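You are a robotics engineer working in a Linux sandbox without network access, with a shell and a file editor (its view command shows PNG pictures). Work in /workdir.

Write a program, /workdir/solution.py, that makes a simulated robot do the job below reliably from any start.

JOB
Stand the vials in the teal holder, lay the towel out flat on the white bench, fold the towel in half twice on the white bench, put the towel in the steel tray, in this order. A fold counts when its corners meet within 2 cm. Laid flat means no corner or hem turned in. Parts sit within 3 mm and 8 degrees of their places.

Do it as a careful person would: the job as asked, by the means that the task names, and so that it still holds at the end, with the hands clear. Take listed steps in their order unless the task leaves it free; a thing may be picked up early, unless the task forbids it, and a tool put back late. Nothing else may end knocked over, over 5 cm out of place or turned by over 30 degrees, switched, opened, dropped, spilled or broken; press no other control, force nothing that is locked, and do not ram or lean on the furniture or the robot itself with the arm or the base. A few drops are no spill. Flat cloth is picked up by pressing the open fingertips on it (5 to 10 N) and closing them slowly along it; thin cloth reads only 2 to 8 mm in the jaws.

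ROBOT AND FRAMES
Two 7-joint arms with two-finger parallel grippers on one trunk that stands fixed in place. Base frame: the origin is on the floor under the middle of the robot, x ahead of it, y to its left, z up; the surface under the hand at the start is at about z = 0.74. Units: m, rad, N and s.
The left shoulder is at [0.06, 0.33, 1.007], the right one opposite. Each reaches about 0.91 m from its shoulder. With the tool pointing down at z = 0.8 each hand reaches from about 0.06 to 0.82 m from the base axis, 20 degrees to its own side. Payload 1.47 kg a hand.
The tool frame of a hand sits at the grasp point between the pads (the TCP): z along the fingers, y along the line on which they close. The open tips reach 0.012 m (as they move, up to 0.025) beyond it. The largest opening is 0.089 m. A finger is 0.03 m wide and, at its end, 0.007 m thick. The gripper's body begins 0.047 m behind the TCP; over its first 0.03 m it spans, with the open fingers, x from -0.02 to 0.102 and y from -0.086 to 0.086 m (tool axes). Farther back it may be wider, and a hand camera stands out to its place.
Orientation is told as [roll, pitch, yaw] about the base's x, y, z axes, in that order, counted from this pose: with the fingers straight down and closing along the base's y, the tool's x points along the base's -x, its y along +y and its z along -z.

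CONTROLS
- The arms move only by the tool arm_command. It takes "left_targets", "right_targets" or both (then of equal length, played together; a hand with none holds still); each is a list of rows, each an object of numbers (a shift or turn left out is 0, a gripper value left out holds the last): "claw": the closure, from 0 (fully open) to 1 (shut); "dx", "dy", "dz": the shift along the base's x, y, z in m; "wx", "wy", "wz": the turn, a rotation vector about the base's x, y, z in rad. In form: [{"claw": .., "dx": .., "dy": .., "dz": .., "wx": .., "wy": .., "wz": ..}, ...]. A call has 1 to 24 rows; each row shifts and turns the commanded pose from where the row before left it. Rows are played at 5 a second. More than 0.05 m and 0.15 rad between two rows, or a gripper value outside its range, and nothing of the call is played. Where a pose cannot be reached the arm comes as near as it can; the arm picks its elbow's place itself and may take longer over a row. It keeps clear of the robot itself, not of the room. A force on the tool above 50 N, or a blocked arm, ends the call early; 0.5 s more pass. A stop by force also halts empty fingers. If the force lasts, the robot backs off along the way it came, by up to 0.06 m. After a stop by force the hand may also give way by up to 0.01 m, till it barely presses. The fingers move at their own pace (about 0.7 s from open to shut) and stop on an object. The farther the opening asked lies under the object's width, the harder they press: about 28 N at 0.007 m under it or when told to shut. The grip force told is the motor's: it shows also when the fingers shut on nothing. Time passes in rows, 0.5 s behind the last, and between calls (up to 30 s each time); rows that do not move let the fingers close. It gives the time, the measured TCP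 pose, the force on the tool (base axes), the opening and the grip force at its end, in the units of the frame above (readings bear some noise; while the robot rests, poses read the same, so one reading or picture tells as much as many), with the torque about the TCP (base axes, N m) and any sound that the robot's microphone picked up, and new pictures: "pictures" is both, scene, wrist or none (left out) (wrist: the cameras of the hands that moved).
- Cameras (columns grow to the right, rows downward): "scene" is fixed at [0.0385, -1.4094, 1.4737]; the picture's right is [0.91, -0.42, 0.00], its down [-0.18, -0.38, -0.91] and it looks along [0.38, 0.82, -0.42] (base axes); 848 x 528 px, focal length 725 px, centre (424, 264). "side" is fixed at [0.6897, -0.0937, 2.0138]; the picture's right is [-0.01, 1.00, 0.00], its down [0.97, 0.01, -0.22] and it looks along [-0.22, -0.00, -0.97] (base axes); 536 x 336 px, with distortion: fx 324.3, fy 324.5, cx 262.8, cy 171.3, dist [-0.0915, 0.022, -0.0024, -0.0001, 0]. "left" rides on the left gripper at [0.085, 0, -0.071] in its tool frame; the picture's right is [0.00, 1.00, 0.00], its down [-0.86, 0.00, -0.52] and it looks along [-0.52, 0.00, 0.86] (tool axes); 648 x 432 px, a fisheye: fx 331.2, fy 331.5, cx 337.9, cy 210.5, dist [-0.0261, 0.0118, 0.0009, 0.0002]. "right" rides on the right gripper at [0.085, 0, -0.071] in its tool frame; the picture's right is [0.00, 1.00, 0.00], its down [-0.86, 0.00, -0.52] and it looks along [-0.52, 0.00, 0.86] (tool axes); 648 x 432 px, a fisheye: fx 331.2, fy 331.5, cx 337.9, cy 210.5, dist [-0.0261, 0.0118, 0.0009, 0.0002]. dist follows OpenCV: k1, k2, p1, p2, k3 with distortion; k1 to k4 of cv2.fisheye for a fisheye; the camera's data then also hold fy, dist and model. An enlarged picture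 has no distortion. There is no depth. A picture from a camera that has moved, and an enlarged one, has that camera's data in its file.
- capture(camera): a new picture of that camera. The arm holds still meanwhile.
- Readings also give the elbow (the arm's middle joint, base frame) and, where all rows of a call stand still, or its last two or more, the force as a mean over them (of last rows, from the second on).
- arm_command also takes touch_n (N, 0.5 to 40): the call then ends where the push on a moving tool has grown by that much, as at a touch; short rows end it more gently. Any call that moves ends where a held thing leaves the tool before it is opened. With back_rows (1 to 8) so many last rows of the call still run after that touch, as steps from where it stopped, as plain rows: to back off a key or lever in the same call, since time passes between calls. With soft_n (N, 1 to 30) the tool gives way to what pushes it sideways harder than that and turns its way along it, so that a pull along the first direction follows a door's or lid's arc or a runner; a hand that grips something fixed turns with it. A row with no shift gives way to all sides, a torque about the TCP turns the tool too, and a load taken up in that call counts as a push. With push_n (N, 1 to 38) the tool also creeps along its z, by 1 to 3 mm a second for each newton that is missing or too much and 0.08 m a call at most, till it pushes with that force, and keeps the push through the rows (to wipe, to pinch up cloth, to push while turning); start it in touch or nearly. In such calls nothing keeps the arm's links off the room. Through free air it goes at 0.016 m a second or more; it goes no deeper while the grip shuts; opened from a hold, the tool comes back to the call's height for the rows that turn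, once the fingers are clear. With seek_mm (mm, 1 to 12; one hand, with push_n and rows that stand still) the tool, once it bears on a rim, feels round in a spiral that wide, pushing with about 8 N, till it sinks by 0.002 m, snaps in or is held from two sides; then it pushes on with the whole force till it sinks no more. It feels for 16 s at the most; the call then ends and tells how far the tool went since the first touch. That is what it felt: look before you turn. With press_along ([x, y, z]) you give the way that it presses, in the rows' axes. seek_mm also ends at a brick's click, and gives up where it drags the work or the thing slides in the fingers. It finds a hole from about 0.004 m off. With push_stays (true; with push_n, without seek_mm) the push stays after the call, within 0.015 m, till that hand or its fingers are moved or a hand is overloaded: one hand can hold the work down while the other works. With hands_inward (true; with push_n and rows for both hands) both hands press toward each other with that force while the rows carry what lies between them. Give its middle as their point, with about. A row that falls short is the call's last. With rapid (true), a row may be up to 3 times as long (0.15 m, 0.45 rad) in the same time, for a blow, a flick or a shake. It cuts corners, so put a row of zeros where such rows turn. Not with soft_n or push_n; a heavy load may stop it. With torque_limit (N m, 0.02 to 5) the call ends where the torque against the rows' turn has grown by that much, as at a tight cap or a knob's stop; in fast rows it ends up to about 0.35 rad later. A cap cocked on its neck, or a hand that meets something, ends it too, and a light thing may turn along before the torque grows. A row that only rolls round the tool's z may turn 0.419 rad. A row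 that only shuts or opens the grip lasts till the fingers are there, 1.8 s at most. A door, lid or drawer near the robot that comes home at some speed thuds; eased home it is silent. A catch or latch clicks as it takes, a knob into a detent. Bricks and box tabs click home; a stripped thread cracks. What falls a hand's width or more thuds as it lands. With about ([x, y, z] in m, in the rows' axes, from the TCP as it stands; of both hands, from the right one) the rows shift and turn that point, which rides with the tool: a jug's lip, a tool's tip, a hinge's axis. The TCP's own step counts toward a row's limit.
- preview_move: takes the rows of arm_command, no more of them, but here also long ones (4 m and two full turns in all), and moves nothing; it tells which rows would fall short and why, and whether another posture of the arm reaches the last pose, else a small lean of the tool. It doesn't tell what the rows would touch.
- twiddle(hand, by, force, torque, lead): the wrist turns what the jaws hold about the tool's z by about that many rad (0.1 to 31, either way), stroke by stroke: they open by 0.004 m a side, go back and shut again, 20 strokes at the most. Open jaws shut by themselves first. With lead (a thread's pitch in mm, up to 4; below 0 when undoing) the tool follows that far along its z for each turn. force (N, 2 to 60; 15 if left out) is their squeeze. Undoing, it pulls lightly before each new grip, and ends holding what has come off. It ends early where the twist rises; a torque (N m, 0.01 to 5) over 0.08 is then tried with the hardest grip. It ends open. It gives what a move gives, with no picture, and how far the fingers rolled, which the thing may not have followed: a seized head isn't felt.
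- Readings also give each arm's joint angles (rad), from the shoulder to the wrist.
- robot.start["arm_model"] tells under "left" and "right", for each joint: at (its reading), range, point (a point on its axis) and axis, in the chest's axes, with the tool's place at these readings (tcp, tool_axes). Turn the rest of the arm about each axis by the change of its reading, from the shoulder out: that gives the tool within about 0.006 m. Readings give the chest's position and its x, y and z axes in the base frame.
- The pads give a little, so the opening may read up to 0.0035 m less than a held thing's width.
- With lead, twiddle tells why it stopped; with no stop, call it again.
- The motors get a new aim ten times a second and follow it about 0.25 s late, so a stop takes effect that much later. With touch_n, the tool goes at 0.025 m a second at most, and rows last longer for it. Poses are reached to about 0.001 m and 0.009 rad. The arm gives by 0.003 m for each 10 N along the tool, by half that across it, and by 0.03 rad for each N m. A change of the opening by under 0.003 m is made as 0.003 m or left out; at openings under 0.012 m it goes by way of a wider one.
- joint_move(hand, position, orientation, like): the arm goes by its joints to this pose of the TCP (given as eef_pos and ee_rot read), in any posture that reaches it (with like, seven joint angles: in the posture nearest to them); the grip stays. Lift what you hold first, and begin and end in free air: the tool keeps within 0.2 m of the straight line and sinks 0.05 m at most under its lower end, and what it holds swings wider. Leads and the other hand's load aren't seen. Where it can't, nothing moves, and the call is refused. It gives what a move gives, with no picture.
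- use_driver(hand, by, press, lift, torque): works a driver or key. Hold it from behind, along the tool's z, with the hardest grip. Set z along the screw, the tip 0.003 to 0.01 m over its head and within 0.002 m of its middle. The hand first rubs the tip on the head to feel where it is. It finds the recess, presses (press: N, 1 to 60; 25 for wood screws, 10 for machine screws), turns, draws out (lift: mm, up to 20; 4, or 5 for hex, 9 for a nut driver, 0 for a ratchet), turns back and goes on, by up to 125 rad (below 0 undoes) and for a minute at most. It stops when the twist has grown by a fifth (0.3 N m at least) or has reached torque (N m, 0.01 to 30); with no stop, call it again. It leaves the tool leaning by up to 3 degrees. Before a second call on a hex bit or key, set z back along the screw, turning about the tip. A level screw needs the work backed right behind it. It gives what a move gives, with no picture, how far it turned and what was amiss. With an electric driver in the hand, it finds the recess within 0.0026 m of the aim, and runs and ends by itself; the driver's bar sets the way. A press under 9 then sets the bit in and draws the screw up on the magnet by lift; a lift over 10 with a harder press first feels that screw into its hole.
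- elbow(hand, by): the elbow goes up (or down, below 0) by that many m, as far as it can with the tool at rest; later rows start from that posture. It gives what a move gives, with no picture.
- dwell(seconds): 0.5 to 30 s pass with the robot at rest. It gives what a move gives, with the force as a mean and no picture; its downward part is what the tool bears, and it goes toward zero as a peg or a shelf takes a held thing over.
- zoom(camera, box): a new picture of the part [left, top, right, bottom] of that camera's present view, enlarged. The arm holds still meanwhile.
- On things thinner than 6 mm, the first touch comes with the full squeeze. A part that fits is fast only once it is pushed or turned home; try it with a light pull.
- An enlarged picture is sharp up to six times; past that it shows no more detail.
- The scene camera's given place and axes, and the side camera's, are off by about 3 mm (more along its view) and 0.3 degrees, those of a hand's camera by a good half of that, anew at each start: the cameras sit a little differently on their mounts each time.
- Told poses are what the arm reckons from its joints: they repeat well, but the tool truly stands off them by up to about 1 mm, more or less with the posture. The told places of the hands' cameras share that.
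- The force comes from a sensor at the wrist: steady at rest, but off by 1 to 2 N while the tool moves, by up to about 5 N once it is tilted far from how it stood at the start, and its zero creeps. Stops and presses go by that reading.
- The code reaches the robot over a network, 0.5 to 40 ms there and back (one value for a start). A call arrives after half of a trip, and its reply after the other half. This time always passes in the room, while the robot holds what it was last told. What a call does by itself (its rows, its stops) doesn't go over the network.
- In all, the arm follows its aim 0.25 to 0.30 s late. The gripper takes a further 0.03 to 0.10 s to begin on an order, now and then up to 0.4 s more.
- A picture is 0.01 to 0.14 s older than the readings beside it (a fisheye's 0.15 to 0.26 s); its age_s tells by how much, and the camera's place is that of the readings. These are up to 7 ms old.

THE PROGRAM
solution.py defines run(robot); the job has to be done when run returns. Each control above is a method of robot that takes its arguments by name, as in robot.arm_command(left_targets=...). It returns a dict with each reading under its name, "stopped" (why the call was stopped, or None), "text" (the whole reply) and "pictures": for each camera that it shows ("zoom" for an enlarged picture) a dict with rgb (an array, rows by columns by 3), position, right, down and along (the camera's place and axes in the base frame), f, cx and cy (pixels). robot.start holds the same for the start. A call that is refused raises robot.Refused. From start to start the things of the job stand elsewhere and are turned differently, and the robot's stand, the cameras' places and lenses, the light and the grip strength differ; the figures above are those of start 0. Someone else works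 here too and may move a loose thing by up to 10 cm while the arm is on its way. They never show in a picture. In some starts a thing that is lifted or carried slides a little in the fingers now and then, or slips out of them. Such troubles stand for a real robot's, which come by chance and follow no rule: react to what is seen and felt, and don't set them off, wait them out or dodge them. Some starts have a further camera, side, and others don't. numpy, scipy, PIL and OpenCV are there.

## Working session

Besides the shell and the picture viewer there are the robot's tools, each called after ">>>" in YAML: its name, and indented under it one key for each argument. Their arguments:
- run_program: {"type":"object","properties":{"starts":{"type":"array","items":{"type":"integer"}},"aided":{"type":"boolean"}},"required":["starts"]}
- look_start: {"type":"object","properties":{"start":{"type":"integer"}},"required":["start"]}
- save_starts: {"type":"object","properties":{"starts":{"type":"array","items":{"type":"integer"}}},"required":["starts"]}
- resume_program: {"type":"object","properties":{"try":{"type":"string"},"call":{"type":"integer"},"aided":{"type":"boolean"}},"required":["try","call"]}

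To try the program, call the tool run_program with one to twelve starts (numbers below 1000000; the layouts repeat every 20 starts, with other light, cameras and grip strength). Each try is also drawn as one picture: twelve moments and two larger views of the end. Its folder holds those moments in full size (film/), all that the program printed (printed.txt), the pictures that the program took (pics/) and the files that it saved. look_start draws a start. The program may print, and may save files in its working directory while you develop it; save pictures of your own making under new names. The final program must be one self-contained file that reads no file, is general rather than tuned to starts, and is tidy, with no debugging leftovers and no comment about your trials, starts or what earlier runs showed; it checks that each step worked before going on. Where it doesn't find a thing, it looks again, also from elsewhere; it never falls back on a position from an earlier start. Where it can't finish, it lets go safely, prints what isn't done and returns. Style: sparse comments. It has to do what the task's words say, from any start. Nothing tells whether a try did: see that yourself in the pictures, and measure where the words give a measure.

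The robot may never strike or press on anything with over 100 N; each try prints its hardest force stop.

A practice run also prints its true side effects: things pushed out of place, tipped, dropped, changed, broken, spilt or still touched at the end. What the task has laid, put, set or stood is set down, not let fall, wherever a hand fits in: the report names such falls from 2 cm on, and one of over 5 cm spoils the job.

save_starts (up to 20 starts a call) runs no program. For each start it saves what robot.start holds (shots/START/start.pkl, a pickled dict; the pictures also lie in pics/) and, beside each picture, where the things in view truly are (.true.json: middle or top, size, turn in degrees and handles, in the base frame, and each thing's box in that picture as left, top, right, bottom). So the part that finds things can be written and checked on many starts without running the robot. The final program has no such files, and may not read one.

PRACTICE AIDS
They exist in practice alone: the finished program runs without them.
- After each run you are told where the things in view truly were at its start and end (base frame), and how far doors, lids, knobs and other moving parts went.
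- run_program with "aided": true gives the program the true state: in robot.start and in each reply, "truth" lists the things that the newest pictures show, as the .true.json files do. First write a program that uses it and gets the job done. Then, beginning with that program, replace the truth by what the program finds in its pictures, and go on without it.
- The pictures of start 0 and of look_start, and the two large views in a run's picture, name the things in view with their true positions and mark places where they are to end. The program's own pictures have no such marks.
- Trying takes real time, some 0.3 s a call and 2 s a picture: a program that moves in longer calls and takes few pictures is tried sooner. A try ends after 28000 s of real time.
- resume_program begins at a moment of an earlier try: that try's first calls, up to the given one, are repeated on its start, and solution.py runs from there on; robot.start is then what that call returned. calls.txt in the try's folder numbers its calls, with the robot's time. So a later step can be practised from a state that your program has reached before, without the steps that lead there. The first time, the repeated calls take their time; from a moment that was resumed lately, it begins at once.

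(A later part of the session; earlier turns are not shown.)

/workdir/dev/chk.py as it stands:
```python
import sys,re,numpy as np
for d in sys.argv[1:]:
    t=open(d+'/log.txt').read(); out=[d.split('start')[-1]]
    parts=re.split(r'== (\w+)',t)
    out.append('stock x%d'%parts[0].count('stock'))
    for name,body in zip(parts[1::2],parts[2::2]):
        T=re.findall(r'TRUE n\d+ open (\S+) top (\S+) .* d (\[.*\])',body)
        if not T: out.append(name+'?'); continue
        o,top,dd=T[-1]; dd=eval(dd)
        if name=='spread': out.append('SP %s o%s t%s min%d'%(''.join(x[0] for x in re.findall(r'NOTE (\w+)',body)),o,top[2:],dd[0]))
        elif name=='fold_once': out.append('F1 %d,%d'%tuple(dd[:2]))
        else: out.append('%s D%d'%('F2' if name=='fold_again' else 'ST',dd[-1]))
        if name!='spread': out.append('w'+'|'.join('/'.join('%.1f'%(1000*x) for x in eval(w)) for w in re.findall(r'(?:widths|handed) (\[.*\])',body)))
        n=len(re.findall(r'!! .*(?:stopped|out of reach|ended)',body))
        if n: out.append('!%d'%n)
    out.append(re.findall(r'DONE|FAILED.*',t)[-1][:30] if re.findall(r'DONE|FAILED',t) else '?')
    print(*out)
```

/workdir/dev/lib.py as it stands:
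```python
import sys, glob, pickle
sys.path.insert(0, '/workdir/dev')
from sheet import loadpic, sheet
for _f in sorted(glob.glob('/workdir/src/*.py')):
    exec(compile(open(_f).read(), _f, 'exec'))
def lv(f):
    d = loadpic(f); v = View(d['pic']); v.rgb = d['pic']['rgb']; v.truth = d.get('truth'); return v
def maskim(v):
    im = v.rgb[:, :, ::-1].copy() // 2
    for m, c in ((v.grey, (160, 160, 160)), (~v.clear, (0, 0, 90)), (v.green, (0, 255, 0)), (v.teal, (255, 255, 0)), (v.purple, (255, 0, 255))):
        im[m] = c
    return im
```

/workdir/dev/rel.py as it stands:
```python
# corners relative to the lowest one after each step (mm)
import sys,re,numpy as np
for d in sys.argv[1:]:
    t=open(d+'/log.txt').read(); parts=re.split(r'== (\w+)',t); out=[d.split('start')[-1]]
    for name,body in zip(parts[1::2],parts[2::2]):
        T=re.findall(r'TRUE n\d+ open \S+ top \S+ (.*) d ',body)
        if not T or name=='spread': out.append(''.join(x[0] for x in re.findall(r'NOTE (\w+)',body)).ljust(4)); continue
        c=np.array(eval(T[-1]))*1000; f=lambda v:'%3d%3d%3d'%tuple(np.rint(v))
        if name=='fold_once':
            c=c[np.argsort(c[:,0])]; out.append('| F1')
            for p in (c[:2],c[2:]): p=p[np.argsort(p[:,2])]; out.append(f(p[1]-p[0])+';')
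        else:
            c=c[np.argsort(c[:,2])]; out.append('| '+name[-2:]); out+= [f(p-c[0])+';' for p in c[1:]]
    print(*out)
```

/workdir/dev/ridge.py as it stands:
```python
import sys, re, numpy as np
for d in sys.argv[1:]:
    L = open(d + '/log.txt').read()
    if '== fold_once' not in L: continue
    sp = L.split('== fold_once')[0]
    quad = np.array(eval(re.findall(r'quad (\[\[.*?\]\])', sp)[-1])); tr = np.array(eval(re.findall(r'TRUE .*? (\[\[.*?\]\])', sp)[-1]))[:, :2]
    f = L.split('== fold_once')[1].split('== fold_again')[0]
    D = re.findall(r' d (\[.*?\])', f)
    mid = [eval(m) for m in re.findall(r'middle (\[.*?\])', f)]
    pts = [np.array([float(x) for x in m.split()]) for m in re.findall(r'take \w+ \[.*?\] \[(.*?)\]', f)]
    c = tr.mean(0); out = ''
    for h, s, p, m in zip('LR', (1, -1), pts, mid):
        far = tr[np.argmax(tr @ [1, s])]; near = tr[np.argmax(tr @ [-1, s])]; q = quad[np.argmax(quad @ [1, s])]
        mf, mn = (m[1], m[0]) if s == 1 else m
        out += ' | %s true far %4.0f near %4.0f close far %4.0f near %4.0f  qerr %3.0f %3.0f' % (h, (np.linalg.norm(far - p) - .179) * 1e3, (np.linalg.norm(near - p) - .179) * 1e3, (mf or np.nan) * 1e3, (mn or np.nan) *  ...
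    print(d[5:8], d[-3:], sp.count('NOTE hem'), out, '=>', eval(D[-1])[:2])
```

```bash
cd /workdir; python3 dev/chk.py runs/093*; python3 dev/rel.py runs/093*; python3 dev/ridge.py runs/093*
```

```text
620 stock x2 SP dh o0.98 t755 min345 !1 F1 6,6 w2.8/2.8 F2 D11 w2.8/2.4 ST D10 w4.0|4.8/4.0|4.4/4.0 DONE
621 stock x2 SP dh o0.98 t753 min342 !1 F1 5,6 w2.2/3.3 F2 D12 w3.0/2.2 ST D10 w4.4|5.2/4.1|4.8/6.3 DONE
622 stock x2 SP ddhh o0.97 t755 min332 F1 4,9 w3.2/2.9 F2 D12 w2.9/2.4 ST D7 w4.3|6.0/4.0|4.8/4.8 DONE
624 stock x2 SP dh o0.99 t753 min341 F1 2,3 w2.4/2.4 F2 D358 w FAILED the towel did not come 
625 stock x2 SP dhh o0.97 t756 min337 !3 F1 3,6 w2.9/2.9 F2 D15 w2.9/2.3 ST D11 w4.7|6.5/4.7|4.7/6.8 DONE
626 stock x2 SP dhh o0.98 t752 min343 !1 F1 6,7 w2.7/2.4 F2 D9 w2.7/2.4 ST D10 w3.6|4.8/3.6|4.4/4.8 DONE
628 stock x2 SP ddhsd o0.44 t774 min21 !1 FAILED the towel did not come 
631 stock x2 SP dh o1.00 t753 min345 F1 4,4 w3.2/2.8 F2 D14 w2.8/2.3 ST D10 w4.4|6.4/3.9|4.8/3.9 DONE
635 stock x2 SP dh o1.00 t756 min341 F1 3,5 w2.7/2.7 F2 D14 w2.7/2.4 ST D11 w4.5|6.3/4.5|4.8/4.8 DONE
639 stock x2 SP ddhh o0.98 t754 min345 !2 F1 4,9 w2.9/2.9 F2 D12 w2.9/2.3 ST D26 w2.1|4.4/1.6|3.9/3.9 DONE
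644 stock x2 SP dh o0.98 t752 min343 F1 3,5 w2.4/2.7 F2 D13 w2.4/2.4 ST D10 w4.1|5.3/4.1|4.4/4.4 DONE
659 stock x2 SP dhh o0.99 t750 min344 !1 F1 3,3 w2.7/2.4 F2 D8 w2.7/2.4 ST D9 w4.1|5.1/4.1|4.3/4.9 DONE
620 dh   | F1   3  4  4;   6  2  1; | in   6  2  1;   2  4  3;  -1  7  8; | ow  -1  6  2;  -2  5  4;  -4 -1  9;
621 dh   | F1   3  4  1;   6  2  1; | in   5  4  2;   7  6  6;  -1  9  8; | ow   0  6  2;  -3  6  7;  -3  0  8;
622 ddhh | F1   4  8  1;   4 -1  1; | in   5  0  1;  -1  5  5;  -5  5  6; | ow  -1  3  2;  -4  2  3;  -2 -3  6;
624 dh   | F1  -2  1  1;   1  3  1; | in 355 -3  0;  -2  2  1; 356  0  1;
625 dhh  | F1   3  3  4;   0  2  2; | in   0  2  2;   1  2  7; -11  6  8; | ow   0  2  1;  -2  3  7;  -2 -5  9;
626 dhh  | F1   5  4  3;   6 -2  1; | in   4  1  2;  -3  6  4;   0  4  5; | ow   0  5  1;  -3  5  4;  -5 -2  6;
628 ddhsd
631 dh   | F1   3  2  0;   3  3  1; | in   4  4  2;   5  0  8;  -4  7 11; | ow  -1  4  2;   0  4  8;  -2  0 10;
635 dh   | F1  -1 -3  1;   5  2  1; | in   3  5  2;   4  2  9;  -5  8 11; | ow  -3  3  2;  -1  3  9;  -4 -3 10;
639 ddhh | F1   5  4  7;   3 -2  1; | in   4 -1  1;  -1  0  2;  -5  2  8; | ow   1  2  1;   0 -1  2;  -1-23  8;
644 dh   | F1   0 -3  0;   1  2  4; | in   1  3  2;   3  0  6;  -7  7  9; | ow   0  3  2;   3  6  6;  -2 -2  9;
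659 dhh  | F1   1  3  0;   2 -2  1; | in   2  0  2;   5  1  5;  -2  5  6; | ow   1  3  1;  -1  6  6;  -4  0  7;
093 620 1  | L true far    0 near  -13 close far   -1 near  -13  qerr   0  -3 | R true far   -1 near  -11 close far  nan near  -12  qerr   5  -1 => [6, 6]
093 621 1  | L true far    0 near  -13 close far    2 near  -12  qerr   2  -2 | R true far   -2 near  -13 close far   -1 near  -11  qerr   3   2 => [5, 6]
093 622 2  | L true far   -7 near   -6 close far   -8 near   -7  qerr   7   2 | R true far  -16 near  -10 close far    1 near  -12  qerr  16   0 => [4, 9]
093 624 1  | L true far    2 near  -16 close far   -1 near  -13  qerr   0   0 | R true far   -1 near  -16 close far    3 near  -16  qerr   6   3 => [2, 3]
093 625 2  | L true far   -4 near   -7 close far   -3 near  -11  qerr   5  -2 | R true far  -12 near   -9 close far    3 near   -6  qerr   3   4 => [3, 6]
093 626 2  | L true far   -9 near   -4 close far   -7 near   -6  qerr   5  -3 | R true far   -9 near   -6 close far  -13 near   -4  qerr   7  -2 => [6, 7]
093 631 1  | L true far    2 near  -14 close far   -3 near  -14  qerr  -3   0 | R true far    1 near  -14 close far    8 near   -9  qerr   4  -1 => [4, 4]
093 635 1  | L true far   -1 near  -16 close far    2 near  -14  qerr   5  -2 | R true far   -1 near  -11 close far    3 near  -12  qerr   0   3 => [3, 5]
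093 639 2  | L true far    4 near  -17 close far    1 near  -20  qerr   0   1 | R true far   -1 near   -7 close far    1 near   -6  qerr   5   3 => [4, 9]
093 644 1  | L true far    0 near  -15 close far    1 near  -15  qerr   2   1 | R true far   -1 near  -12 close far  nan near  -13  qerr   2   2 => [3, 5]
093 659 2  | L true far   -6 near   -6 close far   -1 near   -9  qerr   4  -1 | R true far   -7 near   -7 close far   -5 near   -6  qerr   1   0 => [3, 3]
```

```bash
cd /workdir; sed -n '/== fold_again/,$p' runs/093_start624/log.txt | cut -c1-260 | head -8; sed '/== fold_again/q' runs/093_start624/log.txt | tail -9 | cut -c1-230; echo; sed -n '/== spread/,$p' runs/093_start628/log.txt | grep -E "#|!!" | grep -v "TRUE\|corners" | sed 's/quad.*//' | cut -c1-200;  echo; sed -n '/== stow/,/pack corner/p' runs/093_start639/log.txt | cut -c1-150 | grep -v "zoom\|TRUE"
```

```text
  # == fold_again
111 arm_command 2s t=193.8 R n1 [0.3335,-0.0822,0.7681] r[-0.43,0.0,-3.13] F[0.1,0.4,0.3] w0.0000 g22 j7 -0.50 
112 arm_command 6s t=195.9 L n4 [0.4065,0.13,1.0015] r[-0.01,0.0,-1.57] F[-0.1,-0.1,-0.2] w0.0177 g0 j7 2.10 
113 arm_command 6s t=198.2 L n9 [0.4067,0.1298,1.0019] r[-0.01,0.0,1.55] F[-0.3,-0.1,0.2] w0.0177 g0 j7 -0.98 
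114 arm_command 6s t=200.1 L n6 [0.3056,0.0813,0.901] r[-0.8,-0.0,1.55] F[0.7,0.5,-1.3] w0.0796 g0 j7 0.31 
115 arm_command 3s t=201.1 R n2 [0.3335,-0.0825,0.8572] r[-0.43,-0.0,-3.14] F[0.6,0.8,0.1] w0.0000 g23 j7 -0.16 
116 arm_command 3s t=204.4 L n14 [0.5824,0.157,1.1371] r[-0.0,0.01,2.02] F[-0.1,0.2,-0.3] w0.0160 g0 j7 -0.87 R n14 [0.5842,-0.145,1.1374] r[-0.0,-0.01,1.56] F[0.2,0.1,0.0] w0.0160 g0 j7 2.06 
117 arm_command 2s t=206.5 L n8 [0.5826,0.156,1.1371] r[-0.0,0.0,-1.57] F[-0.1,-0.4,-0.1] w0.0160 g0 j7 1.74 
105 arm_command 18s t=183.9 L n24 [0.6587,-0.0308,0.8311] r[-0.2,0.13,3.13] F[0.2,-0.2,-0.5] w0.0024 g28 j7 0.73 R n24 [0.3338,-0.0347,0.8312] r[-0.27,-0.01,-3.13] F[0.6,0.4,0.4] w0.0024 g3 j7 0.29 
106 arm_command 9s t=186.3 L n6 [0.6548,-0.0757,0.7685] r[-0.25,0.28,3.1] F[-0.1,-0.2,2.8] w0.0024 g28 j7 0.90 R n6 [0.334,-0.0816,0.769] r[-0.43,0.0,-3.13] F[0.7,0.7,2.2] w0.0024 g4 j7 -0.49 
107 arm_command 3s t=187.3 R n1 [0.3332,-0.0823,0.7681] r[-0.43,0.0,-3.13] F[0.3,0.6,0.2] w0.0136 g0 j7 -0.50 
108 arm_command 6s t=189.3 L n6 [0.6542,-0.0751,0.8789] r[-0.23,0.3,3.1] F[-0.1,-0.4,-0.2] w0.0177 g0 j7 0.83 
109 arm_command 8s t=192.8 L n15 [0.4973,0.1041,1.1366] r[-0.0,0.0,-1.57] F[-0.1,-0.4,-0.2] w0.0177 g0 j7 2.04 
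110 capture 2s {'camera': 'left'} [[0.318,0.094,0.742],[0.32,0.093,0.741],[0.675,0.089,0.741],[0.676,0.092,0.742]] open 0.5 top 0.762
  # strip [array([0.3165, 0.097 ]), array([0.676, 0.093]), array([ 0.6735, -0.0865])]
  #   TRUE n110 open 0.50 top 0.762 [[0.318, 0.094, 0.742], [0.32, 0.093, 0.741], [0.675, 0.089, 0.741], [0.676, 0.092, 0.742]] d [2, 3, 355, 356, 357, 358]
  # == fold_again

  # == spread
  # spot [0.5 0. ] pair {'left': array([0.4986, 0.3352]), 'right': array([0.4231, 0.0731])} False
  # NOTE diag
  # take left [0.4986 0.3352] [0.4977 0.3372] 4.69 [ 0. -0.]
  # take right [0.4231 0.0731] [0.4114 0.0673] -2.11 [0. 0.]
  # widths [0.0029, 0.0019]
  # apart 0.39085664721235663 [ 0.1 -0.9 -0.4] [-0.4 -0.2 -0.6] 0.0029 0.0019
  # cloth share 0.487 whole 1 ragged 0.034 sides [0.303 0.309 0.262 0.197] missing [0.008 0.019 0.036 0.036] 
  # spot [0.5 0. ] pair {'left': array([0.638 , 0.2112]), 'right': array([ 0.5808, -0.1872])} False
  # NOTE diag
  # take left [0.638  0.2112] [0.6366 0.2123] 4.66 [ 0. -0.]
  # take right [ 0.5808 -0.1872] [ 0.5744 -0.1941] -2.03 [0. 0.]
  # widths [0.0102, 0.0026]
  # apart 0.39004460613502356 [ 0. -1.  0.] [ 0.   0.8 -0.6] 0.0102 0.0026
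  # cloth share 0.415 whole 1 ragged 0.062 sides [0.156 0.291 0.    0.298] missing [0.008 0.031 0.001 0.001] 
  # spot [0.5 0. ] pair {'left': array([0.6529, 0.1829]), 'right': array([ 0.4268, -0.0766])} True
  # NOTE hem
  # take left [0.6529 0.1829] [0.6473 0.1861] 4.19 [0. 0.]
  # take right [ 0.4268 -0.0766] [ 0.417  -0.0727] -2.29 [ 0.0151 -0.0131]
  # widths [0.0029, 0.0029]
  # apart 0.3144161120273321 [ 0.  -0.3  0. ] [ 0.1  0.  -0.7] 0.0029 0.0029
103 arm_command 5s t=181.9 L n3 [0.3404,0.1625,0.7741] r[-0.0,-0.01,-1.39] F[-0.4,-1.1,-0.1] w0.0029 g3 j7 2.26 R n3 [0.3387,-0.1633,0.7739] r[-0.01,-0.01,-1.6] F[0.1,0.6,-0.4] w0.0029 g7 j7 -1.02 {'t
  # apart 0.3247935421613685 [-0.4 -1.1 -0.1] [ 0.1  0.6 -0.4] 0.0029 0.0029
  # cloth share 0.432 whole 1 ragged 0.053 sides [0.118 0.341 0.028 0.365] missing [0.002 0.013 0.049 0.071] 
  # NOTE shake
  # take right [ 0.6192 -0.118 ] [ 0.6112 -0.1192] -2.87 [0. 0.]
  # widths [0.0038]
  # cloth share 0.372 whole 1 ragged 0.030 sides [0.286 0.146 0.404 0.176] missing [0.051 0.015 0.005 0.022] 
  # spot [0.5 0. ] pair {'left': array([0.4434, 0.1489]), 'right': array([ 0.7052, -0.14  ])} False
  # NOTE diag
  # take left [0.4434 0.1489] [0.4441 0.1502] 5.03 [0. 0.]
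  # take right [ 0.7052 -0.14  ] [ 0.7033 -0.1367] -3.17 [ 0. -0.]
  # widths [0.0032, 0.0109]
  # apart 0.3898923128421544 [-0.4 -2.3  0.5] [ 0.3  2.3 -0.6] 0.0032 0.0048
  # cloth share 0.433 whole 1 ragged 0.035 sides [0.213 0.222 0.383 0.234] missing [0.077 0.024 0.009 0.007] 
  # FAILED the towel did not come to lie as it should
  # real 716.9214866161346

  # == stow
181 arm_command 3s t=328.7 R n9 [0.4906,-0.0188,0.8474] r[-0.1,-0.0,1.66] F[0.1,-0.1,-0.3] w0.0395 g0 j7 2.17 
182 capture 2s {'camera': 'right'} [[0.654,0.154,0.743],[0.65,0.156,0.749],[0.655,0.154,0.741],[0.659,0.153,0.742]] open 0.26 top 0.755
  # take right [ 0.4944 -0.0346] [ 0.494  -0.0362] -4.62 [0.0896 0.0085]
183 arm_command 5s t=330.3 R n5 [0.4916,-0.0193,0.7668] r[-0.09,-0.0,1.66] F[-0.4,-0.6,3.1] w0.0395 g0 j7 2.17 
184 arm_command 4s t=331.1 R n1 [0.492,-0.0194,0.7665] r[-0.09,-0.0,1.66] F[-0.7,-0.4,4.8] w0.0400 g0 j7 2.17 
185 arm_command 3s t=331.8 R n1 [0.4921,-0.0194,0.7664] r[-0.09,-0.0,1.66] F[-1.8,-0.9,7.2] w0.0400 g1 j7 2.17 
186 arm_command 6s t=333.0 R n3 [0.4987,-0.0176,0.7663] r[-0.09,-0.0,1.67] F[-3.8,-0.7,7.7] w0.0403 g2 j7 2.15 
187 arm_command 4s t=333.9 R n1 [0.5016,-0.0171,0.7675] r[-0.1,-0.01,1.67] F[0.4,-0.5,6.8] w0.0247 g1 j7 2.15 
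188 arm_command 11s t=335.6 R n1 [0.5023,-0.0172,0.7688] r[-0.1,-0.01,1.67] F[0.6,-0.2,8.1] w0.0148 g11 j7 2.15 
189 arm_command 8s t=337.1 R n1 [0.5018,-0.0167,0.77] r[-0.1,-0.01,1.67] F[-1.5,-0.5,11.7] w0.0075 g11 j7 2.15 
190 arm_command 11s t=339.0 R n4 [0.4998,-0.0184,0.7956] r[-0.09,-0.0,1.66] F[0.4,-0.1,-0.7] w0.0021 g28 j7 2.15 
  # widths [0.0021]
191 arm_command 8s t=340.7 R n5 [0.5044,-0.0204,0.8043] r[-0.25,-0.18,1.69] F[0.4,-0.1,-0.5] w0.0016 g28 j7 2.00 
  #   peek raised 192 [0.0161, 0.0016]
193 capture 2s {'camera': 'left'} [[0.648,0.15,0.743],[0.631,0.143,0.749],[0.649,0.15,0.741],[0.653,0.149,0.742]] open 0.24 top 0.791
  # pack corner [0.4776 0.1427] [0.469  0.1333]
```

```bash
cd /workdir && SKIP=2 COLS=6 MAX=6 python3 dev/story.py runs/093_start{628,622,639}
```

```text
(no output)
```

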